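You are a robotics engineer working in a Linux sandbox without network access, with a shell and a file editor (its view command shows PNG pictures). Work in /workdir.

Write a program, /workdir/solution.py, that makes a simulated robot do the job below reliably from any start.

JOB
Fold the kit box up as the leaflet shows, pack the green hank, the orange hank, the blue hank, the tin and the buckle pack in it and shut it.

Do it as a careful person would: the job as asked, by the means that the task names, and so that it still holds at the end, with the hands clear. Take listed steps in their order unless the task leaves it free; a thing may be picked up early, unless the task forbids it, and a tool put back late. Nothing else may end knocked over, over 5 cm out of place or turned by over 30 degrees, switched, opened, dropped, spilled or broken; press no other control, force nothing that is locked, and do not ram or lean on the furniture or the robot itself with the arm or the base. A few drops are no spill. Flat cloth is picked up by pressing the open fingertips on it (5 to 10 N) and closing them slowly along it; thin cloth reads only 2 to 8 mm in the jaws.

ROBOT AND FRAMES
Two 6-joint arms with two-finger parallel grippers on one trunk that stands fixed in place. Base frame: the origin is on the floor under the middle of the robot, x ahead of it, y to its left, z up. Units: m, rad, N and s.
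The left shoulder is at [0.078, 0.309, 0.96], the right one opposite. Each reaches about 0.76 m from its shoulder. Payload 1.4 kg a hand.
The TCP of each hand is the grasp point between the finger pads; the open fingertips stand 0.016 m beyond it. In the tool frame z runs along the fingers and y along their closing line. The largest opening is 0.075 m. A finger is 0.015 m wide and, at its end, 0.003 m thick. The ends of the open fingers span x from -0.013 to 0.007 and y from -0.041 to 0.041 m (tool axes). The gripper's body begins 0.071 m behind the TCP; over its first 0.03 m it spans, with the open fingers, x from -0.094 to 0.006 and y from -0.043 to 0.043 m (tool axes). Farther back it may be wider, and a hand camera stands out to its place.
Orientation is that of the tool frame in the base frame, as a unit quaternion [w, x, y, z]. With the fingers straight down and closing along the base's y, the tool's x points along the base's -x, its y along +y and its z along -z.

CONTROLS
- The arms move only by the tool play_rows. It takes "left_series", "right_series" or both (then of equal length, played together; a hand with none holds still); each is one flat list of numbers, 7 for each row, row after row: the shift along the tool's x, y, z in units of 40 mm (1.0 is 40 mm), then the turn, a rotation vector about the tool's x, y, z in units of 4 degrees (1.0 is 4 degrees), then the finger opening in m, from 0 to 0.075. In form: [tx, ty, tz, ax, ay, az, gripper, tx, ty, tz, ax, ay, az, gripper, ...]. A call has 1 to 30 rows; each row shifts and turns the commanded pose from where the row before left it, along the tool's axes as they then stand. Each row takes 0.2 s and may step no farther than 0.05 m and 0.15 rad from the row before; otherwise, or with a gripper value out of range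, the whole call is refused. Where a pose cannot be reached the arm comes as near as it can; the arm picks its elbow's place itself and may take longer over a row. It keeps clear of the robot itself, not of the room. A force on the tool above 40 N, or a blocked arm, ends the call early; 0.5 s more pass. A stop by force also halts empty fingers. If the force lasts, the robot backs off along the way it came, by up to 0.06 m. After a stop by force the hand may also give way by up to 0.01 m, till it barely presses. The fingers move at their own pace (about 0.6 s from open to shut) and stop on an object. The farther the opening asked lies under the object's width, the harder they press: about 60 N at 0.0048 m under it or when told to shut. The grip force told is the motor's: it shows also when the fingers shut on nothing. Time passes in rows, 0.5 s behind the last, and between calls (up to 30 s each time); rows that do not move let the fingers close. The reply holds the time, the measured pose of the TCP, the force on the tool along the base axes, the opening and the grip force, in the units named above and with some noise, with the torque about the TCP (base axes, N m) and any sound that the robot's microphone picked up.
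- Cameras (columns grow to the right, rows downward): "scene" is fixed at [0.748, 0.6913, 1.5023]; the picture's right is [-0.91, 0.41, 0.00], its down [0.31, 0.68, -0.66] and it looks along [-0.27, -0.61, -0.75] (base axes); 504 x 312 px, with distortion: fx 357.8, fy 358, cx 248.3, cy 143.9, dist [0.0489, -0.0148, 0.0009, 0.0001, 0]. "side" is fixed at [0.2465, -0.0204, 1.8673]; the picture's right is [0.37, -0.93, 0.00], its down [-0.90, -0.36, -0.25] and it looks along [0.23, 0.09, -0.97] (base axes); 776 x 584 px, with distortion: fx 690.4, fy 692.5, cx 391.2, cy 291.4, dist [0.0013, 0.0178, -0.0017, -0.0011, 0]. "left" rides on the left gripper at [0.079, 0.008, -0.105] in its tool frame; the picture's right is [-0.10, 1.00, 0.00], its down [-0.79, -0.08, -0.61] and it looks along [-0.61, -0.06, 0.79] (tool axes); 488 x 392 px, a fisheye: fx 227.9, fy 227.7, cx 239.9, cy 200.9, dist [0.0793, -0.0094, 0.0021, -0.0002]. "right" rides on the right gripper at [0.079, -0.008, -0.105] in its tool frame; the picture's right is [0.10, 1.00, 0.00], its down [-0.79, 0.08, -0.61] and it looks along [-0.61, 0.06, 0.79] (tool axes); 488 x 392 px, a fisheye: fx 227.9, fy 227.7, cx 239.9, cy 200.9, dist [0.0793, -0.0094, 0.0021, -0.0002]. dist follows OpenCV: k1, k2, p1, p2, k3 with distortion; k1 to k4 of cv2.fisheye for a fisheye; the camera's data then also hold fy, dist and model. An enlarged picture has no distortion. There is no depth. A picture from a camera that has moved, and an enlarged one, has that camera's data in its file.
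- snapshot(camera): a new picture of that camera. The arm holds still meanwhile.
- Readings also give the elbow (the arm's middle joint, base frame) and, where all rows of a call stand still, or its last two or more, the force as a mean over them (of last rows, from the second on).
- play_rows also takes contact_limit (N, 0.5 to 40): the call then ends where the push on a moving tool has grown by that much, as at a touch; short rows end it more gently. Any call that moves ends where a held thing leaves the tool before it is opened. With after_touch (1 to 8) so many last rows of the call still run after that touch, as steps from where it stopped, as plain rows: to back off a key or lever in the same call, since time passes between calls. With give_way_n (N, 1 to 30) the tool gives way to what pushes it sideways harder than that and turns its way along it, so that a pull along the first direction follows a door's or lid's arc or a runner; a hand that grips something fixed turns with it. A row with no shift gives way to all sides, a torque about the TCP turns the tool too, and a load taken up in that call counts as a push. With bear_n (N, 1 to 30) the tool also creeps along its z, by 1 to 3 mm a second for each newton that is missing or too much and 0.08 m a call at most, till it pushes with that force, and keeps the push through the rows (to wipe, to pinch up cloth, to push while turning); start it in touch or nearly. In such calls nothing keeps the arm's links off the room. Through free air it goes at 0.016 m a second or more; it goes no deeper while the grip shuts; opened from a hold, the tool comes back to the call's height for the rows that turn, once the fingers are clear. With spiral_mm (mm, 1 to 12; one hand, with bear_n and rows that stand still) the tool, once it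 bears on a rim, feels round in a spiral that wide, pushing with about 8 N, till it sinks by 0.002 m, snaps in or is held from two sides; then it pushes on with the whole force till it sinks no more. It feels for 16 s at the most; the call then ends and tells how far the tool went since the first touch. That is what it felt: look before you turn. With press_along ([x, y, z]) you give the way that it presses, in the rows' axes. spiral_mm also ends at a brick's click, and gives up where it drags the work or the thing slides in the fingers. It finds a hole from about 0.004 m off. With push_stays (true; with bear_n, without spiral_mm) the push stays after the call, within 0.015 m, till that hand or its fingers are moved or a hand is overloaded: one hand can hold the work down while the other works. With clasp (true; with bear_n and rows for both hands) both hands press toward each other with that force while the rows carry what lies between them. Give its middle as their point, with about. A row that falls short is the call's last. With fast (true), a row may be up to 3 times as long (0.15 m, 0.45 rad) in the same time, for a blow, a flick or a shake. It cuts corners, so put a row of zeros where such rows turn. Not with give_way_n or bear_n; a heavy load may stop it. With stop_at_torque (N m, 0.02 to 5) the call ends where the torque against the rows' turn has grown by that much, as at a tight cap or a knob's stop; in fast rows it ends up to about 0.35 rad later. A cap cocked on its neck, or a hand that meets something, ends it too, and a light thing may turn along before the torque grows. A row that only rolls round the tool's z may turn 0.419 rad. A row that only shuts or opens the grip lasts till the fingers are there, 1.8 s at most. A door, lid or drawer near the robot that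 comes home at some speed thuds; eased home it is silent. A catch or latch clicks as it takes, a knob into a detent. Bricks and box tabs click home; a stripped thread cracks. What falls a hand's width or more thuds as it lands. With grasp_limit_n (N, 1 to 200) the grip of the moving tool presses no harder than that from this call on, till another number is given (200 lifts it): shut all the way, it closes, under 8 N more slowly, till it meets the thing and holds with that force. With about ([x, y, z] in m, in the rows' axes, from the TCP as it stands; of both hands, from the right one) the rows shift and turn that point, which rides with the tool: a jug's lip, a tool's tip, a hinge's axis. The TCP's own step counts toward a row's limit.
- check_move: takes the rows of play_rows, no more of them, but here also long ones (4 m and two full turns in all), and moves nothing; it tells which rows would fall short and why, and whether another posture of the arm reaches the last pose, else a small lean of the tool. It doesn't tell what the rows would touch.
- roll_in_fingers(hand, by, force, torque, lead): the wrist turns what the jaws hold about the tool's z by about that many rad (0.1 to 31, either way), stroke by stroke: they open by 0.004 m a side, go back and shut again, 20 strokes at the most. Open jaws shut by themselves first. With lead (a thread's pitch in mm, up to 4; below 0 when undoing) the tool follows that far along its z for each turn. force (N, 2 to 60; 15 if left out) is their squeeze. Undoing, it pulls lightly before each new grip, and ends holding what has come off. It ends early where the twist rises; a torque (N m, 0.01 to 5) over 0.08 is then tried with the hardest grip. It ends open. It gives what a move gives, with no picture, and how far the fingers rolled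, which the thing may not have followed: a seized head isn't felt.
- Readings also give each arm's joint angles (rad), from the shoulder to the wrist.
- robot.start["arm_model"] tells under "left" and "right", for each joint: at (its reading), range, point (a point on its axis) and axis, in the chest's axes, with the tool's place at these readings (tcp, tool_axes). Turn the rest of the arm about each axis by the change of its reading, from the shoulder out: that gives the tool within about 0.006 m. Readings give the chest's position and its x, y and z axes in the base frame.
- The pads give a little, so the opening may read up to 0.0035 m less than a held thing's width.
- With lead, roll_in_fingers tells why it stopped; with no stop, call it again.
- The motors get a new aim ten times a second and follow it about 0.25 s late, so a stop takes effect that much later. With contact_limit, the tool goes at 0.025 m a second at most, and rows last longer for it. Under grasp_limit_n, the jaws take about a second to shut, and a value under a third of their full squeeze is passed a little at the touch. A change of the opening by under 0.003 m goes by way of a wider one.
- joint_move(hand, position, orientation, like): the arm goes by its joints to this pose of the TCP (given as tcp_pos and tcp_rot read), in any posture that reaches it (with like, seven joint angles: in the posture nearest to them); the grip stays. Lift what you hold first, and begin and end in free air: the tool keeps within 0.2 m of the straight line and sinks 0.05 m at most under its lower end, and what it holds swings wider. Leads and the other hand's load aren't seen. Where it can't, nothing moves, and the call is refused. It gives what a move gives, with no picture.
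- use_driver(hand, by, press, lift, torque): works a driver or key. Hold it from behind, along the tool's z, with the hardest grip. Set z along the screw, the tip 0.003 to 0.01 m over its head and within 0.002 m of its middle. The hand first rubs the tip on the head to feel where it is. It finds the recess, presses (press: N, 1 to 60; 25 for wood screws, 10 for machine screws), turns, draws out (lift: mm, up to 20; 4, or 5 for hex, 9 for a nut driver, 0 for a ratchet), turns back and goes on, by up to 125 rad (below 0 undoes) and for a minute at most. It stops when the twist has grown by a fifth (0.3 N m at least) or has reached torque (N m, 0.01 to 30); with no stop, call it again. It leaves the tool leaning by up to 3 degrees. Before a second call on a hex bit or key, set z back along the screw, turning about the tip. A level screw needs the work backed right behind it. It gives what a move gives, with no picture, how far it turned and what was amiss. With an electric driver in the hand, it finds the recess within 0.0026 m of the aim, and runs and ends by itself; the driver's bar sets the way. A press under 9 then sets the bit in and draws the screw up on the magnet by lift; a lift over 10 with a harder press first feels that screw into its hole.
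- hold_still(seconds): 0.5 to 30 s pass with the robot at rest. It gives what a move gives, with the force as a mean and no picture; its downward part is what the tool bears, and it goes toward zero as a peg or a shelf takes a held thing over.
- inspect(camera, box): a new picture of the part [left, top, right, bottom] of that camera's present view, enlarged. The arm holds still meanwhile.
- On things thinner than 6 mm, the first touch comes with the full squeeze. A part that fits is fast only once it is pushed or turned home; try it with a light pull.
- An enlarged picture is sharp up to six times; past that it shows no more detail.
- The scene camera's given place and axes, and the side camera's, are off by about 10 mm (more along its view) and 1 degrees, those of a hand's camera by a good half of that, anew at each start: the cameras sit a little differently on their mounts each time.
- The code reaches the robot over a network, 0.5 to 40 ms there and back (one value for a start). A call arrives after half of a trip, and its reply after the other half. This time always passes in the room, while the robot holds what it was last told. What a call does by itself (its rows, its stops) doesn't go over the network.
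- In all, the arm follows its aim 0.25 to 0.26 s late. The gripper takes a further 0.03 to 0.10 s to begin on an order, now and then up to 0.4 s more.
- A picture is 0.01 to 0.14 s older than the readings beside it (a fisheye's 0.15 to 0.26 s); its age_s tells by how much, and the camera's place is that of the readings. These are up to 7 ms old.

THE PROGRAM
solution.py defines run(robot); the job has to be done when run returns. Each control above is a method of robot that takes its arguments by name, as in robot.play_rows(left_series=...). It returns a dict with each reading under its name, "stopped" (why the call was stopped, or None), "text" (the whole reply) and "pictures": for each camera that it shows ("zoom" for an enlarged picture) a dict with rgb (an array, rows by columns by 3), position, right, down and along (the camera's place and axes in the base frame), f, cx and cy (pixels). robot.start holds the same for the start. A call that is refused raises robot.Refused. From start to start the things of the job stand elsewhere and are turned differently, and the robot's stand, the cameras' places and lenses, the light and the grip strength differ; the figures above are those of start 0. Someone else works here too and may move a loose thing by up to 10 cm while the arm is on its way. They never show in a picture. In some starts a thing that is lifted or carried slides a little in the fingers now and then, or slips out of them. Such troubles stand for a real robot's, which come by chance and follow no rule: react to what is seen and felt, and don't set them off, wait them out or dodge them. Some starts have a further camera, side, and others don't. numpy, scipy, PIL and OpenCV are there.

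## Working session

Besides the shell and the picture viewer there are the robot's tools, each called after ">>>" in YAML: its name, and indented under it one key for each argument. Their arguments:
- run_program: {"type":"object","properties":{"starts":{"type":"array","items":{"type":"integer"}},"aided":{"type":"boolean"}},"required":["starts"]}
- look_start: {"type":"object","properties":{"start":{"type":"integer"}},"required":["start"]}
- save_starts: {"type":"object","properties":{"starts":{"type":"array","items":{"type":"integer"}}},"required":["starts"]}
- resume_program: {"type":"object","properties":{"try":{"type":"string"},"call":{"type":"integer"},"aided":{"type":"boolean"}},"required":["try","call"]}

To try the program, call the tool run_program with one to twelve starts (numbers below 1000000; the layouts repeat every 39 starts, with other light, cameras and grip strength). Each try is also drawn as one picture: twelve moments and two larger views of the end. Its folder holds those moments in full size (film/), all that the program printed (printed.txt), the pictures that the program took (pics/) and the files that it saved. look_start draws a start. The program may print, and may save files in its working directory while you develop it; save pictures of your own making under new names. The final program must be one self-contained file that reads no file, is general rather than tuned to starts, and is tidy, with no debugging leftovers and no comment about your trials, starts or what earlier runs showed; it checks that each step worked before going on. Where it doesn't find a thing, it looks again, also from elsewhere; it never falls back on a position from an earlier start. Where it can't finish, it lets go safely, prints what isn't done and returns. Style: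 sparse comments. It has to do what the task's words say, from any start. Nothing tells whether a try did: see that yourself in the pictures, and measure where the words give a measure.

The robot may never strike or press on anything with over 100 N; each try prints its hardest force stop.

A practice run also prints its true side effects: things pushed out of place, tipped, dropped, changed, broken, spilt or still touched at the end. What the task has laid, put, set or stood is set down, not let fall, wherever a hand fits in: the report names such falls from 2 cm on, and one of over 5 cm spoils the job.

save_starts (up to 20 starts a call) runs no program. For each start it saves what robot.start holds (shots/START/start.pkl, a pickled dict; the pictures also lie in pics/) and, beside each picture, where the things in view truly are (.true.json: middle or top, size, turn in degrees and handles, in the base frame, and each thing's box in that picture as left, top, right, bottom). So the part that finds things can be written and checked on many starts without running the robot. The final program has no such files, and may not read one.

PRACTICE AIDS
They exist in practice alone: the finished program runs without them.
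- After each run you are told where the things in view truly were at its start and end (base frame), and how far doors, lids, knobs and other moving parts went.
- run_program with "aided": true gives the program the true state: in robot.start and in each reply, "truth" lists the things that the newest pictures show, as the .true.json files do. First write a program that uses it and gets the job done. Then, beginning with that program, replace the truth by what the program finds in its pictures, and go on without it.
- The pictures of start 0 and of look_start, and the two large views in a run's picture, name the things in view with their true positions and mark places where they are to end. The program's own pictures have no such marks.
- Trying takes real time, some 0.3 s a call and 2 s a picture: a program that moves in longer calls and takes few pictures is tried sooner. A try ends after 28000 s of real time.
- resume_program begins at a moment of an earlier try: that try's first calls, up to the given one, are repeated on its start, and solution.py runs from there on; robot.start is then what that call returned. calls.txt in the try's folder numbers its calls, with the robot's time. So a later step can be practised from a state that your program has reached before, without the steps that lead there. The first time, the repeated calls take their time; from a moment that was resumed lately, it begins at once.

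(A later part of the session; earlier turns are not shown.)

```bash
cd /workdir; cat src/a_geometry.py src/b_box.py
```

```text
"""Folds the kit box, packs it and shuts it."""
import itertools
from collections import namedtuple
from contextlib import contextmanager
from functools import partial

import cv2
import numpy as np
from scipy.spatial.distance import cdist
from scipy.spatial.transform import Rotation

rad, deg, norm = np.radians, np.degrees, np.linalg.norm
EX, EY, EZ = np.eye(3)
HANDS = ("left", "right")
JOINTS = [0, 1, 3, 4, 5, 6]
TABLE = 0.74
TIP = 0.016
OPEN = 0.075


class Trouble(Exception):
    pass


class Stopped(Trouble):
    pass


def mm(a):
    return np.array(a, float) / 1000


def unit(v):
    v = np.asarray(v, float)
    return v / (norm(v, axis=-1, keepdims=True) + 1e-12)


def skew(v):
    return np.array([[0, -v[2], v[1]], [v[2], 0, -v[0]], [-v[1], v[0], 0]])


def expm(v):
    return cv2.Rodrigues(np.asarray(v, float))[0]


def logm(R):
    return Rotation.from_matrix(R).as_rotvec()


def turn(axis, degrees):
    return expm(unit(axis) * rad(degrees))


def turns(axis, angles):
    K, a = skew(axis), np.asarray(angles)[..., None, None]
    return np.eye(3) + np.sin(a) * K + (1 - np.cos(a)) * (K @ K)


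def axes(z, y):
    z = unit(z)
    y = unit(y - z * np.dot(y, z))
    return np.c_[np.cross(y, z), y, z]


def wrap(a):
    return (a + np.pi) % (2 * np.pi) - np.pi


def hand_spheres(width):
    """Centre and radius of the spheres that cover a hand, in its tool frame."""
    rows = [(x, y, -90, 27) for x in (-70, -18) for y in (-29, 29)]
    rows += [(-45, 0, -125, 36), (81, 0, -108, 26), (50, 0, -115, 14), (20, 0, -120, 12)]
    for x, y, z, r in ((-38, 12, -56, 17), (-10, 11, -45, 15), (-8, 5, -20, 12), (-4, 2, -3, 9), (-3, 1.5, 10, 6)):
        rows += [(x, side * (width * 500 + y), z, r) for side in (-1, 1)]
    return mm(rows)


class Arm:
    """Kinematics of one arm as its motors read."""

    def __init__(self, model, chest):
        self.q0 = np.array(model["at"])[JOINTS]
        self.limits = np.array(model["range"])[JOINTS]
        self.points = np.array(model["point"])[JOINTS] + chest
        self.axes = unit(np.array(model["axis"])[JOINTS])
        self.p = np.array(model["tcp"]) + chest
        u, _, v = np.linalg.svd(np.array(model["tool_axes"]).T)
        self.R = u @ v
        P, A = self.points, self.axes
        self.out = unit(np.cross(A[1], EZ))
        self.wrist = P[5] + A[5] * (A[5] @ (P[4] - P[5]))
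        fore = unit(P[3] - P[2])
        bow = P[2] + 0.06 * turn(A[1], -76) @ fore
        nose = unit(P[4] - self.wrist)
        self.body = [(1, P[1] + (P[2] - P[1]) * s, 0.042) for s in (0.3, 0.55, 0.8)]
        self.body += [(2, P[2], 0.055), (2, bow, 0.055)]
        self.body += [(2, bow + (P[3] - bow) * s, 0.04) for s in (0.25, 0.45, 0.65, 0.83, 1)]
        self.body += [(3, self.wrist + nose * 0.062, 0.04), (3, (P[3] + self.wrist) / 2 + nose * 0.035, 0.035),
                      (4, self.wrist, 0.038)]

    def fk(self, q, full=False):
        R, t, P, A = np.eye(3), np.zeros(3), [], []
        for point, axis, angle in zip(self.points, self.axes, q - self.q0):
            P.append(R @ point + t)
            A.append(R @ axis)
            E = expm(axis * angle)
            t, R = t + R @ (point - E @ point), R @ E
        pose = R @ self.p + t, R @ self.R
        return (*pose, np.array(P), np.array(A)) if full else pose

    def jacobian(self, q):
        p, R, P, A = self.fk(q, True)
        return p, R, np.vstack([np.cross(A, p - P).T, A.T])

    def ik(self, p, R):
        """Joint angles for many poses, and how far each stays inside the joints' ranges (rad)."""
        p, R = np.reshape(p, (-1, 3)), np.reshape(R, (-1, 3, 3))
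        P, A = self.points, self.axes
        wrist = p + R @ (self.R.T @ (self.wrist - self.p)) - P[0]
        swing = wrap(np.arctan2(wrist[:, 1], wrist[:, 0]) - np.arctan2(self.out[1], self.out[0]))
        back = turns(EZ, -swing)
        M = back @ R @ self.R.T

        def flat(v):
            return v @ self.out + 1j * v[..., 2]

        z = M @ A[5]
        side = A[1] @ np.cross(A[4], A[5])
        d5 = (np.arcsin(np.clip(z @ A[1], -1, 1)) - np.arcsin(A[1] @ A[5])) * np.sign(side)
        E5 = turns(A[4], d5)
        pitch = -np.angle(flat(z) / flat(E5 @ A[5]))
        rest = (turns(A[1], pitch) @ E5).transpose(0, 2, 1) @ M @ A[4]
        d6 = np.arctan2(np.cross(A[4], rest) @ A[5], rest @ A[4])
        goal = flat(np.einsum("nij,nj->ni", back, wrist) + P[0] - P[1]) - flat(self.wrist - P[3]) * np.exp(-1j * pitch)
        upper, fore = flat(P[2] - P[1]), flat(P[3] - P[2])
        cos = (abs(goal) ** 2 - abs(upper) ** 2 - abs(fore) ** 2) / (2 * abs(upper) * abs(fore))
        d3 = np.arccos(cos.clip(-1, 1)) + np.angle(fore / upper)
        d2 = -np.angle(goal / (upper + fore * np.exp(-1j * d3)))
        middle = self.limits.mean(1)
        q = middle + wrap(self.q0 + np.c_[swing * A[0][2], d2, d3, pitch - d2 - d3, d5, d6] - middle)
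        room = np.minimum(q - self.limits[:, 0], self.limits[:, 1] - q).min(1)
        return q, np.minimum(room, np.where(cos < 1, np.arccos(cos.clip(-1, 1)), 1 - cos) - 0.3)

    def refine(self, p, R, q):
        for _ in range(20):
            a, B, J = self.jacobian(q)
            miss = np.r_[p - a, 0.2 * logm(R @ B.T)]
            if norm(miss) < 5e-5:
                break
            J[3:] *= 0.2
            q = q + J.T @ np.linalg.solve(J @ J.T + 1e-4 * np.eye(6), miss)
        return q

    def spheres(self, Q, width=OPEN):
        """Centres (pose, sphere, 3) and radii of the spheres that cover the arm and its hand."""
        Q = np.reshape(Q, (-1, 6)) - self.q0
        R, t, links = np.eye(3), np.zeros(3), []
        for point, axis, angles in zip(self.points, self.axes, Q.T):
            E = turns(axis, angles)
            t, R = t + (R @ (point - E @ point)[..., None])[..., 0], R @ E
            links.append((R, t))
        hand = hand_spheres(width)
        parts = self.body + [(5, self.p + self.R @ s[:3], s[3]) for s in hand]
        return np.stack([links[k][0] @ c + links[k][1] for k, c, _ in parts], 1), np.array([r for *_, r in parts])


def project(camera, points):
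    view = np.array([camera["right"], camera["down"], camera["along"]])
    x, y, z = np.moveaxis((np.asarray(points, float) - camera["position"]) @ view.T, -1, 0)
    k = camera.get("dist")
    if camera.get("model") == "fisheye":
        r = np.hypot(x, y) + 1e-12
        a = np.arctan2(r, z)
        scale = a * np.polyval([k[3], k[2], k[1], k[0], 1], a * a) / r
        u, v = x * scale, y * scale
    else:
        u, v = x / np.maximum(z, 1e-3), y / np.maximum(z, 1e-3)
        if k is not None:
            r2 = np.minimum(u * u + v * v, 2)
            g = np.polyval([k[4], k[1], k[0], 1], r2)
            u, v = (u * g + 2 * k[2] * u * v + k[3] * (r2 + 2 * u * u),
                    v * g + k[2] * (r2 + 2 * v * v) + 2 * k[3] * u * v)
    return np.stack([camera["f"] * u + camera["cx"], camera.get("fy", camera["f"]) * v + camera["cy"]], -1)


# The blank, in its own frame: the origin under the middle of the base, y toward the lid.
CARD = 0.003
Panel = namedtuple("Panel", "parent pivot axis outline")


def cut_panels():
    def panel(parent, pivot, axis, outline):
        return Panel(parent, np.r_[mm(pivot), CARD / 2], np.r_[axis, 0.0], mm(outline))

    def mirrored(half):
        return half + [(-x, y) for x, y in half[::-1]]

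    tabs = [(39, -193), (41, -196), (71, -196), (73, -193), (96, -193), (98.6, -141.4)]
    panels = {
        "base": panel(None, (0, 0), (0, 0), mirrored([(101.5, -81.5), (101.5, 81.5)])),
        "front wall": panel("base", (0, -81.5), (-1, 0), mirrored([(103, -135.5), (103, -81.5)])),
        "wall top": panel("front wall", (0, -134.5), (-1, 0), mirrored([(98.6, -141.4), (98.8, -134.5)])),
        "inner wall": panel("wall top", (0, -141.4), (-1, 0), mirrored(tabs)),
        "back wall": panel("base", (0, 81.5), (1, 0), mirrored([(101.5, 81.5), (101.5, 135.5)])),
        "lid": panel("back wall", (0, 134.5), (1, 0), mirrored([(98, 134.5), (98, 289)])),
        "flap": panel("lid", (0, 287.6), (1, 0), mirrored([(92.6, 287.6), (80.6, 333)]))}
    side = np.array([(101.5, -79), (154.5, -79), (154.5, 79), (101.5, 79)])
    ear = np.array([(105, 78.3), (153, 78.3), (153, 118.5), (143, 138.2), (105, 138.2)])
    wing = np.array([(97, 141.3), (106, 143), (115.2, 149), (124.5, 159.5), (133.3, 173.5), (142, 190.8),
                     (142, 263.9), (97, 281)])
    for s, word in ((-1, "left"), (1, "right")):
        panels[f"{word} side"] = panel("base", (s * 101.5, 0), (0, -s), side * [s, 1])
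        panels[f"{word} front ear"] = panel(f"{word} side", (0, -78.3), (-1, 0), ear * [s, -1])
        panels[f"{word} back ear"] = panel(f"{word} side", (0, 78.3), (1, 0), ear * [s, 1])
        panels[f"{word} wing"] = panel("lid", (s * 97, 0), (0, -s), wing * [s, 1])
    return panels


def rim(outline, step=0.006):
    """Points along an outline, each with its outward direction."""
    ends = np.roll(outline, -1, 0)
    sense = np.sign(np.sum(outline[:, 0] * ends[:, 1] - outline[:, 1] * ends[:, 0]))
    rows = []
    for a, b in zip(outline, ends):
        length, d = norm(b - a), unit(b - a)
        if length > 0.008:
            n = max(1, int(length / step))
            along = 0.002 + (np.arange(n) + 0.5) / n * (length - 0.004)
            rows += [(*(a + d * s), sense * d[1], -sense * d[0]) for s in along]
    return np.array(rows)


def ring(outline, step=0.03):
    sides = zip(outline, np.roll(outline, -1, 0))
    points = np.vstack([np.linspace(a, b, int(norm(b - a) / step) + 1, endpoint=False) for a, b in sides])
    return np.c_[points, np.full(len(points), CARD / 2)]


PANELS = cut_panels()
CREASES = list(PANELS)[1:]
RIMS = {name: rim(p.outline) for name, p in PANELS.items()}
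RINGS = {name: ring(p.outline) for name, p in PANELS.items()}
HULLS = {name: cv2.convexHull(p.outline.astype(np.float32))[:, 0].astype(float) for name, p in PANELS.items()}


def fold(angles, R=np.eye(3), t=np.zeros(3)):
    """Each panel's turn and shift for these crease angles (degrees), with the base at R, t."""
    places = {"base": (R, t)}
    for name in CREASES:
        panel = PANELS[name]
        R, t = places[panel.parent]
        E = turn(panel.axis, angles.get(name, 0))
        places[name] = R @ E, t + R @ (panel.pivot - E @ panel.pivot)
    return places


def inside(hull, points):
    d = np.roll(hull, -1, 0) - hull
    return (d[:, 0] * (points[:, None, 1] - hull[:, 1]) >= d[:, 1] * (points[:, None, 0] - hull[:, 0])).all(1)


def cast(places, eye, points):
    """The nearest panel on each ray from the eye through a point, and its distance as a share of the point's."""
    share, who = np.full(len(points), np.inf), np.full(len(points), -1)
    for i, (name, (R, t)) in enumerate(places.items()):
        e, rays = R.T @ (eye - t), (points - eye) @ R
        for z in (0, CARD):
            s = (z - e[2]) / (rays[:, 2] + 1e-12)
            hit = (s > 0) & (s < share) & inside(HULLS[name], e[:2] + s[:, None] * rays[:, :2])
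            share[hit], who[hit] = s[hit], i
    return who, share


def slabs(places):
    """The panels as blocks: axes, middle and half sizes."""
    blocks = []
    for name, (R, t) in places.items():
        low, high = np.r_[PANELS[name].outline.min(0), 0], np.r_[PANELS[name].outline.max(0), CARD]
        blocks.append((R, R @ (low + high) / 2 + t, (high - low) / 2))
    return blocks


def gaps(blocks, centres, radii):
    """For each pose, the least gap between its spheres and the blocks."""
    gap = np.full(len(centres), 1.0)
    for R, middle, half in blocks:
        d = abs((centres - middle) @ R) - half
        gap = np.minimum(gap, (norm(np.maximum(d, 0), axis=-1) + np.minimum(d.max(-1), 0) - radii).min(-1))
    return gap
```

```bash
cd /workdir; cat src/c_world.py
```

```text
ARM_ERRORS = 22
BOX = 2 * ARM_ERRORS
APEXES = np.array([[0.0057, -0.0395, TIP], [0.0057, 0.0395, TIP]])


def placed(view, position, A):
    return {**view, "position": position, "right": A[:, 0], "down": A[:, 1], "along": A[:, 2]}


def sample(image, pixels):
    pixels = pixels.astype(np.float32)
    return cv2.remap(image, pixels[..., 0], pixels[..., 1], cv2.INTER_LINEAR)


def balanced(view):
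    """The picture in units of the table's white."""
    image = view["rgb"].astype(np.float32)
    light = image.sum(2) + 1
    pale = (np.ptp(image, axis=2) < 0.073 * light) & (light > np.percentile(light, 70))
    return image / (np.median(image[pale], 0) if pale.sum() > 50 else np.float32(200))


def card_map(image):
    """1 where a balanced picture shows card, -1 where it shows the table, and 0 elsewhere."""
    r, g, b = np.moveaxis(cv2.GaussianBlur(image, (0, 0), 0.8), 2, 0)
    light = (r + g + b) / 3 + 1e-3
    warm, hue = (r - b) / light, (g - b) / (r - b + 1e-6)
    card = (warm > 0.28) & (warm < 0.95) & (hue > 0.3) & (hue < 0.72) & (light > 0.1)
    return card.astype(np.float32) - ((abs(warm) < 0.16) & (light > 0.42))


def uncovered(camera, centres, radii):
    """The pixels that none of these spheres hides."""
    mask = np.ones(camera["rgb"].shape[:2], np.uint8)
    circle = np.exp(2j * np.pi * np.arange(12) / 12)
    for centre, radius in zip(centres, radii):
        ray = unit(centre - camera["position"])
        if ray @ camera["along"] > 0.1:
            side = unit(np.cross(ray, camera["down"]))
            ring = centre + (radius + 0.006) * (np.outer(circle.real, side) + np.outer(circle.imag, np.cross(ray, side)))
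            cv2.fillPoly(mask, [project(camera, ring).clip(-9999, 9999).astype(np.int32)], 0)
    return mask


def shadow(camera, places):
    """The pixels that the card covers, at half size."""
    mask = np.zeros((np.array(camera["rgb"].shape[:2]) + 1) // 2, np.uint8)
    rings = [RINGS[name] @ R.T + t for name, (R, t) in places.items()]
    pixels = (project(camera, np.vstack(rings)) * 8).clip(-99999, 99999).astype(np.int32)
    for ring in np.split(pixels, np.cumsum([len(ring) for ring in rings[:-1]])):
        cv2.fillPoly(mask, [ring], 1, shift=4)
    return mask


def find_fingertips(view):
    """Where the open fingers end in their own camera's picture, or None."""
    expected = project(placed(view, view["mount"], view["axes"]), APEXES)
    light, found = view["rgb"].astype(np.float32).max(2), []
    for x, y in expected.astype(int):
        patch = cv2.resize(light[y - 30:y + 45, x - 30:x + 31], None, fx=4, fy=4, interpolation=cv2.INTER_CUBIC)
        level = (np.percentile(patch[-60:], 20) + np.percentile(patch[:120], 30)) / 2
        labels = cv2.connectedComponents((patch < level).astype(np.uint8))[1]
        low = labels[-8:][labels[-8:] > 0]
        if not len(low):
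            return None
        rows, columns = np.nonzero(labels == np.bincount(low).argmax())
        top = rows.min()
        if top < 8 or np.ptp(columns[rows < top + 16]) > 48:
            return None
        found.append([(columns[rows < top + 8].mean() + 0.5) / 4 + x - 30.5, top / 4 + y - 30.5])
    split = np.diff(found - expected, axis=0)[0]
    return np.array(found) if abs(split[0]) < 18 and abs(split[1]) < 4.5 else None


class World:
    """A Kalman filter over both arms' errors, the box's place and its crease angles.

    An arm's errors are its joints' offsets and sag, its foot's shift and tilt, and its camera's shift and tilt.
    """

    def __init__(self, arms):
        self.arms = arms
        arm = [0.01, 0.012, 0.012, 0.04, 0.04, 0.04, *rad([0.08, 0.1, 0.4, 0.7]), *[0.0015] * 3, 0.008, 0.014, 0.004,
               0.004, 0.004, 0.006, *[0.011] * 3]
        self.P = np.diag(np.square(arm * 2 + [0.01, 0.01, 0.03] + [1e-3] * len(CREASES)))
        self.x = np.zeros(len(self.P))

    def errors(self, hand):
        return self.x[HANDS.index(hand) * ARM_ERRORS:][:ARM_ERRORS]

    def weight_moments(self, hand, q):
        p, R, P, A = self.arms[hand].fk(q, True)
        centres = np.array([(P[1] + P[2]) / 2, (P[2] + P[3]) / 2, P[4], P[5], p + R @ [-0.04, 0, -0.09]])
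        weights = np.array([13.7, 9.8, 4.4, 3.9, 6.9])
        levers = np.array([weights[j - 1:] @ (centres[j - 1:] - P[j]) for j in (1, 2, 3, 4)])
        return A[1:5, 1] * levers[:, 0] - A[1:5, 0] * levers[:, 1]

    def tool(self, hand, q, slopes=False):
        """The tool's true pose at these joint readings, and how it moves with the arm's errors."""
        arm, e, moments = self.arms[hand], self.errors(hand), self.weight_moments(hand, q)
        p, R, J = arm.jacobian(q + e[:6] + np.r_[0, e[6:10] * moments, 0])
        E, foot = expm(e[13:16]), arm.points[0]
        p, R = foot + E @ (p - foot) + e[10:13], E @ R
        if not slopes:
            return p, R
        stand = np.eye(6)
        stand[:3, 3:] = -skew(p - foot)
        return p, R, np.hstack([J, J[:, 1:5] * moments, stand])

    def readings(self, hand, p, R, q):
        """The joint readings, near q, at which the tool truly has this pose."""
        limits = self.arms[hand].limits
        for _ in range(30):
            a, B, J = self.tool(hand, q, True)
            miss = np.r_[p - a, 0.2 * logm(R @ B.T)]
            if norm(miss) < 1e-4:
                break
            J = J[:, :6] * np.repeat([1, 0.2], 3)[:, None]
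            step = J.T @ np.linalg.solve(J @ J.T + 1e-4 * np.eye(6), miss)
            q = np.clip(q + step * min(1, 0.5 / abs(step).max()), limits[:, 0] + 0.02, limits[:, 1] - 0.02)
        if norm(miss) > 0.008:
            raise Trouble(f"the {hand} hand cannot reach its aim")
        return q

    def camera(self, view):
        """A hand picture's camera at its true place, and how that place moves with the state."""
        e, k = self.errors(view["hand"]), HANDS.index(view["hand"]) * ARM_ERRORS
        p, R, J = self.tool(view["hand"], view["q"], True)
        position = p + R @ (view["mount"] + e[16:19])
        J[:3] -= skew(position - p) @ J[3:]
        H = np.zeros((6, len(self.x)))
        H[:, k:k + 16], H[:3, k + 16:k + 19], H[3:, k + 19:k + 22] = J, R, R
        return placed(view, position, R @ expm(e[19:22]) @ view["axes"]), H

    def frame(self, box=None):
        box = self.x[BOX:] if box is None else box
        return expm(EZ * box[2]), np.array([box[0], box[1], TABLE])

    def angles(self, box=None):
        return dict(zip(CREASES, deg((self.x[BOX:] if box is None else box)[3:])))

    def places(self, box=None):
        return fold(self.angles(box), *self.frame(box))

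    def loosen(self, shift, degrees):
        k = np.arange(BOX, BOX + 3)
        self.P[k, k] += np.square([shift, shift, rad(degrees)])

    def expect(self, crease, degrees, spread):
        i = BOX + 3 + CREASES.index(crease)
        self.P[i], self.P[:, i] = 0, 0
        self.x[i], self.P[i, i] = rad(degrees), rad(spread) ** 2

    def see_fingertips(self, view):
        found = find_fingertips(view)
        if found is None:
            return

        def expected(e):
            return project(placed(view, view["mount"] + e[:3], expm(e[3:]) @ view["axes"]), APEXES).ravel()

        k, before = HANDS.index(view["hand"]) * ARM_ERRORS + 16, self.x.copy()
        for _ in range(3):
            e, H = self.x[k:k + 6], np.zeros((4, len(self.x)))
            H[:, k:k + 6] = np.array([(expected(e + d) - expected(e)) / 1e-5 for d in np.eye(6) * 1e-5]).T
            gain = self.P @ H.T @ np.linalg.inv(H @ self.P @ H.T + np.eye(4) * 0.16)
            self.x = before + gain @ (found.ravel() - expected(e) + H @ (self.x - before))
        self.P -= gain @ H @ self.P

    def silhouette(self, camera, box):
        """Points on the card's edges that stand against the table: place, direction, outward normal and panel."""
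        places, eye, rows = self.places(box), camera["position"], []
        for i, (name, (R, t)) in enumerate(places.items()):
            at, out, e = RIMS[name][:, :2], RIMS[name][:, 2:], R.T @ (eye - t)
            z = np.where((((e[:2] - at) * out).sum(1) > 0) == (e[2] > CARD / 2), 0, CARD)
            rows.append((np.c_[at, z] @ R.T + t, np.c_[-out[:, 1], out[:, 0], 0 * z] @ R.T,
                         np.c_[out, z / CARD - 0.5] @ R.T, np.full(len(z), i)))
        X, D, out, who = map(np.concatenate, zip(*rows))
        N = unit(np.cross(D, X - eye))
        N *= np.sign((N * out).sum(1))[:, None]
        pixels, size = project(camera, X), np.array(camera["rgb"].shape[1::-1])
        keep = ((pixels > 4) & (pixels < size - 5)).all(1) & (unit(X - eye) @ camera["along"] > 0.2)
        for beside in (0.003, 0.022):
            keep[keep] = cast(places, eye, (X + N * norm(X - eye, axis=1)[:, None] * beside)[keep])[0] < 0
        return X[keep], D[keep], N[keep], who[keep]

    def motion(self, X, who, box):
        """How points on the panels move with the box's place and creases."""
        places, M = self.places(box), np.zeros((len(X), 3, len(box)))
        M[:, 0, 0] = M[:, 1, 1] = 1
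        M[:, :, 2] = np.cross(EZ, X - places["base"][1])
        for i, name in enumerate(PANELS):
            own = who == i
            while name != "base" and own.any():
                panel = PANELS[name]
                R, t = places[panel.parent]
                M[own, :, 3 + CREASES.index(name)] = np.cross(R @ panel.axis, X[own] - R @ panel.pivot - t)
                name = panel.parent
        return M

    def linearised(self, camera, box):
        """The silhouette's pixels, their outward normals, and their shifts with the camera's and the box's state."""
        X, D, N, who = self.silhouette(camera, box)
        pixels = project(camera, X)
        G = np.stack([(project(camera, X + e) - pixels) / 1e-4 for e in np.eye(3) * 1e-4], 2)
        normal = unit(np.einsum("nij,nj->ni", G, D))[:, ::-1] * [1, -1]
        normal *= np.sign(np.einsum("ni,nij,nj->n", normal, G, N))[:, None]
        g = np.einsum("ni,nij->nj", normal, G)
        J = np.c_[-g, -np.cross(X - camera["position"], g), np.einsum("nj,njk->nk", g, self.motion(X, who, box))]
        return pixels, normal, J

    def varied(self, camera, d):
        A = expm(d[3:6]) @ np.c_[camera["right"], camera["down"], camera["along"]]
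        return placed(camera, camera["position"] + d[:3], A), self.x[BOX:] + d[6:]

    def search(self, first, S, labels):
        """The change of the camera's and the box's state that lays the card's shape best over the labels."""
        prior, spread = np.linalg.inv(S), np.sqrt(S.diagonal())

        def score(d):
            camera, box = self.varied(first, d)
            return cv2.sumElems(labels * shadow(camera, self.places(box)))[0] - 25 * np.sqrt(1 + d @ prior @ d)

        d = np.zeros(len(S))
        J = self.linearised(*self.varied(first, d))[2][:, :9]
        if len(J) < 10:
            return d
        root = np.linalg.cholesky(S[:9, :9])
        _, sizes, V = np.linalg.svd(J @ root / np.sqrt(len(J)), full_matrices=False)
        ways = [(size, np.r_[root @ v / size, d[9:]]) for size, v in zip(sizes, V)]
        creases = [(spread[i], np.eye(len(d))[i]) for i in range(9, len(d)) if spread[i] > rad(2)]
        best = score(d)
        for step in (16, 8, 4, 2):
            for _ in range(6):
                before = best
                moves = [[way * step * k for k in (-2, -1, 1, 2)] for size, way in ways if size > step / 8]
                moves += [[way * rad(step / 2) * k for k in range(-6, 7) if 0 < rad(step / 2) * abs(k) < 4 * size]
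                          for size, way in creases]
                for line in moves:
                    best, d = max([(best, d)] + [(score(d + move), d + move) for move in line], key=lambda e: e[0])
                if best < before + 5:
                    break
        return d

    def fit(self, view):
        """Fits the card to a hand picture; gives the share of its silhouette that matched."""
        image = balanced(view)
        brown, light = image[..., 0] - image[..., 2], image.mean(2)
        first, H = self.camera(view)
        clear = uncovered(first, *view["arm"])
        H = np.vstack([H, np.eye(len(self.x))[BOX:]])
        noise = np.diag(np.square([0.0006] * 3 + [0.0025] * 3 + [1e-5] * (len(H) - 6)))
        d = self.search(first, H @ self.P @ H.T + noise, (card_map(image) * clear)[::2, ::2])
        jump = np.r_[np.zeros(BOX), d[6:]] ** 2
        P = self.P + np.diag(np.where(jump > 4 * self.P.diagonal(), jump, 0))
        S = H @ P @ H.T + noise
        prior = np.linalg.inv(S)
        for reach in (8, 6, 4, 3, 2, 2):
            pixels, normal, J = self.linearised(*self.varied(first, d))
            if len(J) < 25:
                return 0
            offset, found = find_edges(brown, light, pixels, normal, reach)
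            seen = sample(clear * np.float32(1), pixels[None])[0] > 0.9
            step = np.zeros(len(d))
            for _ in range(4):
                miss = offset - J @ step
                weight = found * seen / (1 + (miss / (0.3 * reach)) ** 2) / (0.5 * reach) ** 2
                information = J.T @ (J * weight[:, None]) + prior
                step = np.linalg.solve(information, J.T @ (weight * offset) - prior @ d)
            d = d + step
        matched = (found & seen & (abs(miss) < 1)).sum()
        share = matched / max(50, (seen & (sample(light, pixels[None])[0] > 0.3)).sum())
        if share > 0.5:
            gain = P @ H.T @ prior
            self.x = self.x + gain @ d
            P -= gain @ (S - np.linalg.inv(information)) @ gain.T
            self.P = (P + P.T) / 2
        return share


def find_edges(brown, light, pixels, normal, reach):
    """How far along each normal the card gives way to the table, and whether it does."""
    steps = np.arange(-reach - 4, reach + 4.01, 0.5)
    lines = pixels[:, None] + steps[None, :, None] * normal[:, None]
    B, L = cv2.GaussianBlur(sample(brown, lines), (9, 1), 1.6), sample(light, lines)
    before, after = B[:, 1:-15], B[:, 15:-1]
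    drop = (B[:, 6:-10] - B[:, 10:-6]) * ((L[:, 15:-1] > 0.45) & (before > 0.1) & (after < 0.6 * before)) + 1e-6
    best = (drop * (1 - 0.3 * (steps[8:-8] / reach) ** 2)).argmax(1)
    k, i = best.clip(1, drop.shape[1] - 2), np.arange(len(best))
    a, b, c = drop[i, k - 1], drop[i, k], drop[i, k + 1]
    return steps[k + 8] + 0.5 * np.clip(0.5 * (a - c) / (a - 2 * b + c - 1e-9), -1, 1), (b > 0.04) & (best == k)
```

```bash
cd /workdir; cat src/d_rig.py
```

```text
# An aim for a hand: the TCP's true pose, the opening, and the force and torque that the tool is to exert.
Key = namedtuple("Key", "p R width push", defaults=(None, np.zeros(6)))
STIFFNESS = np.array([80, 80, 80, 10, 10, 10.0])
FRICTION_LAG = np.array([0.005, 0.014, 0.009, 0.006, 0.008, 0.008])
DOWN = axes(-EZ, EY)
TABLE_TOP = (np.eye(3), EZ * (TABLE - 0.5), np.array([2, 2, 0.5]))
TRUNK = [(np.eye(3), np.array([0, 0, 0.86]), np.array([0.158, 0.45, 0.06]))]
TRUNK += [(np.eye(3), np.array([0.06, y, 1]), np.array([0.075, 0.06, 0.12])) for y in (-0.3, 0.3)]
FOREARM, FINGERS = 7, 6


def other(hand):
    return HANDS[hand == "left"]


def between(a, b, step=0.06):
    return np.linspace(a, b, int(abs(b - a).max() / step) + 2)


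def sphere_gap(ours, theirs):
    """The least gap between two sets of spheres, at any of their poses."""
    (a, r), (b, s) = ours, theirs
    return (cdist(a.reshape(-1, 3), b.reshape(-1, 3)) - np.tile(r, len(a))[:, None] - np.tile(s, len(b))).min()


class Rig:
    """Moves the arms along joint paths, leading the soft joints by their friction and by the force wanted."""

    def __init__(self, robot):
        self.robot = robot
        chest = np.array(robot.start["chest position"])
        self.arms = {h: Arm(robot.start["arm_model"][h], chest) for h in HANDS}
        self.world = World(self.arms)
        self.q, self.furniture, self.loose, self.astray = {}, [], {}, set()
        self.note(robot.start)
        self.aim = dict(self.q)
        self.lead, self.bend, self.push = ({h: np.zeros(6) for h in HANDS} for _ in range(3))
        self.width = {h: min(OPEN, robot.start[h + "_width"]) for h in HANDS}

    def note(self, reply):
        self.reply = reply
        for h in HANDS:
            R = Rotation.from_quat(np.roll(reply[h + "_tcp_rot"], -1)).as_matrix()
            self.q[h] = self.arms[h].refine(reply[h + "_tcp_pos"], R, np.array(reply[h + "_joint angles"])[JOINTS])

    def pose(self, hand):
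        return self.world.tool(hand, self.q[hand])

    def tip(self, hand):
        p, R = self.pose(hand)
        return p + R[:, 2] * TIP

    def opening(self, hand):
        return self.reply[hand + "_width"]

    def view(self, hand):
        picture = self.robot.snapshot(camera=hand)["pictures"][hand]
        p, R = self.arms[hand].fk(self.q[hand])
        far = other(hand)
        centres, radii = self.arms[far].spheres(self.q[far] + self.world.errors(far)[:6], self.opening(far))
        return {**picture, "hand": hand, "q": self.q[hand], "mount": R.T @ (picture["position"] - p),
                "arm": (centres[0], radii),
                "axes": R.T @ np.c_[picture["right"], picture["down"], picture["along"]]}

    def sent(self, hand):
        return self.aim[hand] + self.lead[hand] + self.bend[hand]

    def bending(self, hand, q, push):
        return self.arms[hand].jacobian(q)[2].T @ push / STIFFNESS if push.any() else np.zeros(6)

    def series(self, hand, Q, widths):
        poses = [self.arms[hand].fk(q) for q in Q]
        return np.array([[*(R.T @ (b - a) / 0.04), *(logm(R.T @ B) / rad(4)), np.clip(w, 0, OPEN)]
                         for (a, R), (b, B), w in zip(poses, poses[1:], widths)]).round(5)

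    def send(self, sent, widths, **options):
        """Plays the steps between these joint aims, split where they are too long for a row."""
        scale = 3 if options.get("fast") else 1
        while len(next(iter(widths.values()))):
            rows = {h: self.series(h, sent[h][:31], widths[h]) for h in sent}
            long = np.flatnonzero(np.any([(norm(r[:, :3], axis=1) > 1.24 * scale) |
                                          (norm(r[:, 3:6], axis=1) > 2.13 * scale) for r in rows.values()], 0))
            if len(long):
                sent = {h: np.insert(Q, long + 1, (Q[long] + Q[long + 1]) / 2, 0) for h, Q in sent.items()}
                widths = {h: np.insert(w, long, w[long]) for h, w in widths.items()}
                continue
            self.note(self.robot.play_rows(**{h + "_series": r.ravel().tolist() for h, r in rows.items()}, **options))
            why = self.reply["stopped"] or ("short" in self.reply["text"] and "an arm fell short of its aim")
            if why:
                for h in rows:
                    self.aim[h] = self.q[h]
                    self.lead[h], self.bend[h], self.push[h] = np.zeros((3, 6))
                    self.astray.add(h)
                raise Stopped(why)
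            sent, widths = {h: Q[30:] for h, Q in sent.items()}, {h: w[30:] for h, w in widths.items()}

    def realign(self, hand):
        """After a stop the arm's command is unknown; a joint move in free air sets it anew."""
        p, R = self.arms[hand].fk(self.sent(hand))
        try:
            self.note(self.robot.joint_move(hand=hand, position=p.tolist(), like=np.insert(self.q[hand], 2, 0).tolist(),
                                            orientation=np.roll(Rotation.from_matrix(R).as_quat(), 1).tolist()))
            self.astray.discard(hand)
        except self.robot.Refused as refusal:
            log("realign", refusal)

    def play(self, paths, **options):
        """Plays each hand's rows of joint angles, opening and push."""
        count = max(map(len, paths.values()))
        sent, widths = {}, {}
        for h, path in paths.items():
            path = path + path[-1:] * (count - len(path))
            sent[h], widths[h] = [self.sent(h)], np.array([row[1] for row in path], float)
            for q, self.width[h], self.push[h] in path:
                self.lead[h] = np.clip(self.lead[h] + 3 * (q - self.aim[h]), -FRICTION_LAG, FRICTION_LAG)
                self.aim[h], self.bend[h] = q, self.bending(h, q, self.push[h])
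                sent[h].append(self.sent(h))
        self.send({h: np.array(Q) for h, Q in sent.items()}, widths, **options)

    def line(self, hand, keys, speed=0.12, spin=0.5):
        """Rows along straight pieces through the keys."""
        q, width, push, rows = self.aim[hand], self.width[hand], self.push[hand], []
        p, R = self.world.tool(hand, q)
        for key in keys:
            twist, before, after = logm(key.R @ R.T), width, width if key.width is None else key.width
            seconds = max(norm(key.p - p) / speed, norm(twist) / spin, norm(key.push - push) / 25)
            n = max(1, round(seconds / 0.2 + 0.3))
            for s in np.arange(1, n + 1) / n:
                q = self.world.readings(hand, p + (key.p - p) * s, expm(twist * s) @ R, q)
                wanted = before + (after - before) * s
                if s == 1 or min(abs(wanted - width), abs(wanted - after)) > 0.0032:
                    width = wanted
                rows.append((q, width, push + (key.push - push) * s))
            p, R, push = key.p, key.R, key.push
        return rows

    def steps(self, hand, keys):
        """One row for each key."""
        q, rows = self.aim[hand], []
        for key in keys:
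            q = self.world.readings(hand, key.p, key.R, q)
            rows.append((q, key.width, key.push))
        return rows

    def move(self, hand, keys, speed=0.12, spin=0.5, rest=0, **options):
        rows = self.line(hand, keys, speed, spin)
        self.play({hand: rows + rows[-1:] * rest}, **options)

    def settle(self, hand, tolerance=0.0015):
        """Trims the lead until the arm, in free air, stands at its aim."""
        for _ in range(2):
            arm, miss, lead = self.arms[hand], self.aim[hand] - self.q[hand], self.lead[hand]
            if norm(arm.fk(self.aim[hand])[0] - arm.fk(self.q[hand])[0]) < tolerance:
                return
            before = self.sent(hand)
            trimmed = np.where(miss * lead > 0, lead + 0.8 * miss, np.sign(miss) * FRICTION_LAG * 0.8)
            self.lead[hand] = np.where(abs(miss) < 0.0012, lead, trimmed).clip(-2 * FRICTION_LAG, 2 * FRICTION_LAG)
            self.send({hand: np.array([before, self.sent(hand)])}, {hand: np.array([self.width[hand]])})

    def obstacles(self):
        return [TABLE_TOP, *self.furniture, *self.loose.values()]

    def clearance(self, hand, Q, width, blocks):
        centres, radii = self.arms[hand].spheres(Q + self.world.errors(hand)[:6], width)
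        return np.minimum(gaps(blocks, centres, radii), gaps(TRUNK, centres[:, FOREARM:], radii[FOREARM:]) + 0.015)

    def apart(self, left, right, widths=(OPEN, OPEN)):
        """The gap between the arms at each pair of joint angles."""
        (a, r), (b, s) = self.arms["left"].spheres(left, widths[0]), self.arms["right"].spheres(right, widths[1])
        return (norm(a[:, :, None] - b[:, None], axis=3) - r[:, None] - s).min((1, 2))

    def solve(self, hand, key):
        q = self.arms[hand].ik(key.p, key.R)[0][0] - self.world.errors(hand)[:6]
        return self.world.readings(hand, key.p, key.R, q)

    def parked(self, hand):
        side = 1 if hand == "left" else -1
        return Key(np.array([0.33, side * 0.33, TABLE + 0.23]), turn(EY, -15) @ DOWN)

    def lifted(self, hand, q):
        """The postures in reach that hold the hand higher."""
        p, R = self.arms[hand].fk(q)
        shifts = [EZ * z - R[:, 2] * z / 2 for z in (0.03, 0.06, 0.1)] + [EZ * 0.02 - R[:, 2] * 0.1]
        Q, room = self.arms[hand].ik(p + shifts, [R] * 4)
        return list(Q[room > 0.02])

    def route(self, hand, goal, width, alone):
        """The shortest clear way to these joint angles, as a chain of postures."""
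        start, blocks, far = self.aim[hand], self.obstacles() + slabs(self.world.places()), other(hand)

        def lifted(q):
            return [[]] + [[above] for above in self.lifted(hand, q)]

        def cost(chain):
            return sum(abs(b - a).max() + 0.1 for a, b in zip(chain, chain[1:]))

        def clearance(Q):
            gap, poses = self.clearance(hand, Q, width, blocks), {hand: Q, far: self.aim[far]}
            return np.minimum(gap, self.apart(poses["left"], poses["right"], (width, width))) if alone else gap

        park = self.solve(hand, self.parked(hand))
        middles = [[], [(start + goal) / 4 + park / 2], [np.r_[park[:5], (start[5] + goal[5]) / 2]], [park]]
        chains = [[start, *a, *m, *b, goal] for a in lifted(start) for m in middles for b in lifted(goal)]
        ends = clearance(np.array([start, goal]))
        best = -1, None
        for chain in sorted(chains, key=cost):
            Q = np.vstack([between(a, b) for a, b in zip(chain, chain[1:])])
            away = abs(Q[:, None] - [start, goal]).max(2)
            slack = (clearance(Q) - np.minimum(0.035, (ends - 0.003 + 0.05 * away).min(1))).min()
            if slack >= 0:
                return chain
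            best = max(best, (slack, chain), key=lambda pair: pair[0])
        if best[0] < -0.02:
            raise Trouble(f"no clear way for the {hand} hand")
        return best[1]

    def pace(self, hand, chain, speed):
        rows = []
        for a, b in zip(chain, chain[1:]):
            steps = self.series(hand, np.linspace(a, b, 9), np.zeros(8))
            n = max(norm(steps[:, :3], axis=1).max(), norm(steps[:, 3:6], axis=1).max() / 2) * 8 / speed
            rows += list(np.linspace(a, b, int(n) + 2)[1:])
        return rows

    def go(self, goals, speed=1.6):
        """Takes the hands through free air to these keys, together or one behind the other."""
        widths = {h: self.width[h] if h not in goals or goals[h].width is None else goals[h].width for h in HANDS}
        ways = {h: [self.aim[h]] for h in HANDS}
        for h, key in goals.items():
            chain = self.route(h, self.solve(h, key), max(widths[h], self.width[h]), len(goals) == 1)
            ways[h] = self.pace(h, chain, speed)
        for wait, first in itertools.product((0, 3, 6, 12, 30), HANDS):
            late = other(first)
            timed = {first: ways[first], late: [self.aim[late]] * min(wait, len(ways[first])) + ways[late]}
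            count = max(map(len, timed.values()))
            timed = {h: np.array(Q + Q[-1:] * (count + 2 - len(Q))) for h, Q in timed.items()}
            gap = self.apart(*(timed[h] + self.bend[h] for h in HANDS), [widths[h] for h in HANDS])
            if len(goals) == 1 or gap.min() > min(0.02, gap[0] - 0.004, gap[-1] - 0.004):
                paths = {h: [(q, widths[h], np.zeros(6)) for q in timed[h]] for h in goals}
                self.play(paths, **({"fast": True} if speed > 1 else {}))
                for h in sorted(self.astray & set(goals)):
                    self.realign(h)
                return
        if all(norm(self.pose(h)[0] - self.parked(h).p) < 0.05 for h in goals):
            raise Trouble("the arms are in each other's way")
        for h in goals:
            self.go({h: self.parked(h)}, speed)
        self.go(goals, speed)

    def rate(self, hand, keys, blocks, beside=None):
        """The true and the sent joint angles for these keys, and their margin to limits and obstacles (1 is ample)."""
        arm, e = self.arms[hand], self.world.errors(hand)
        true, room = arm.ik([k.p - e[10:13] for k in keys], [k.R for k in keys])
        if room.min() < -0.05:
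            return None, room.min() - 1
        bend = np.array([self.bending(hand, q, k.push) for q, k in zip(true, keys)])
        sent = true - e[:6] + bend
        room = min(room.min() + 0.05, (sent - arm.limits[:, 0]).min(), (arm.limits[:, 1] - sent).min())
        width = max(k.width or 0 for k in keys)
        centres, radii = arm.spheres(true, width)
        gap = min(gaps(blocks, centres[:, :-FINGERS - 2], radii[:-FINGERS - 2]).min(),
                  gaps(self.furniture, centres, radii).min())
        Q = np.stack([true, sent])
        centres, radii = arm.spheres(Q, width)
        gap = min(gap, gaps(TRUNK, centres[:, FOREARM:], radii[FOREARM:]).min() + 0.004)
        for mine, theirs in zip(Q, () if beside is None else beside):
            pair = (mine, theirs) if hand == "left" else (theirs, mine)
            gap = min(gap, self.apart(*pair, (0.04, 0.04)).min() - 0.006)
        return Q, min((room - 0.04) / 0.2, gap / 0.02, 1)
```

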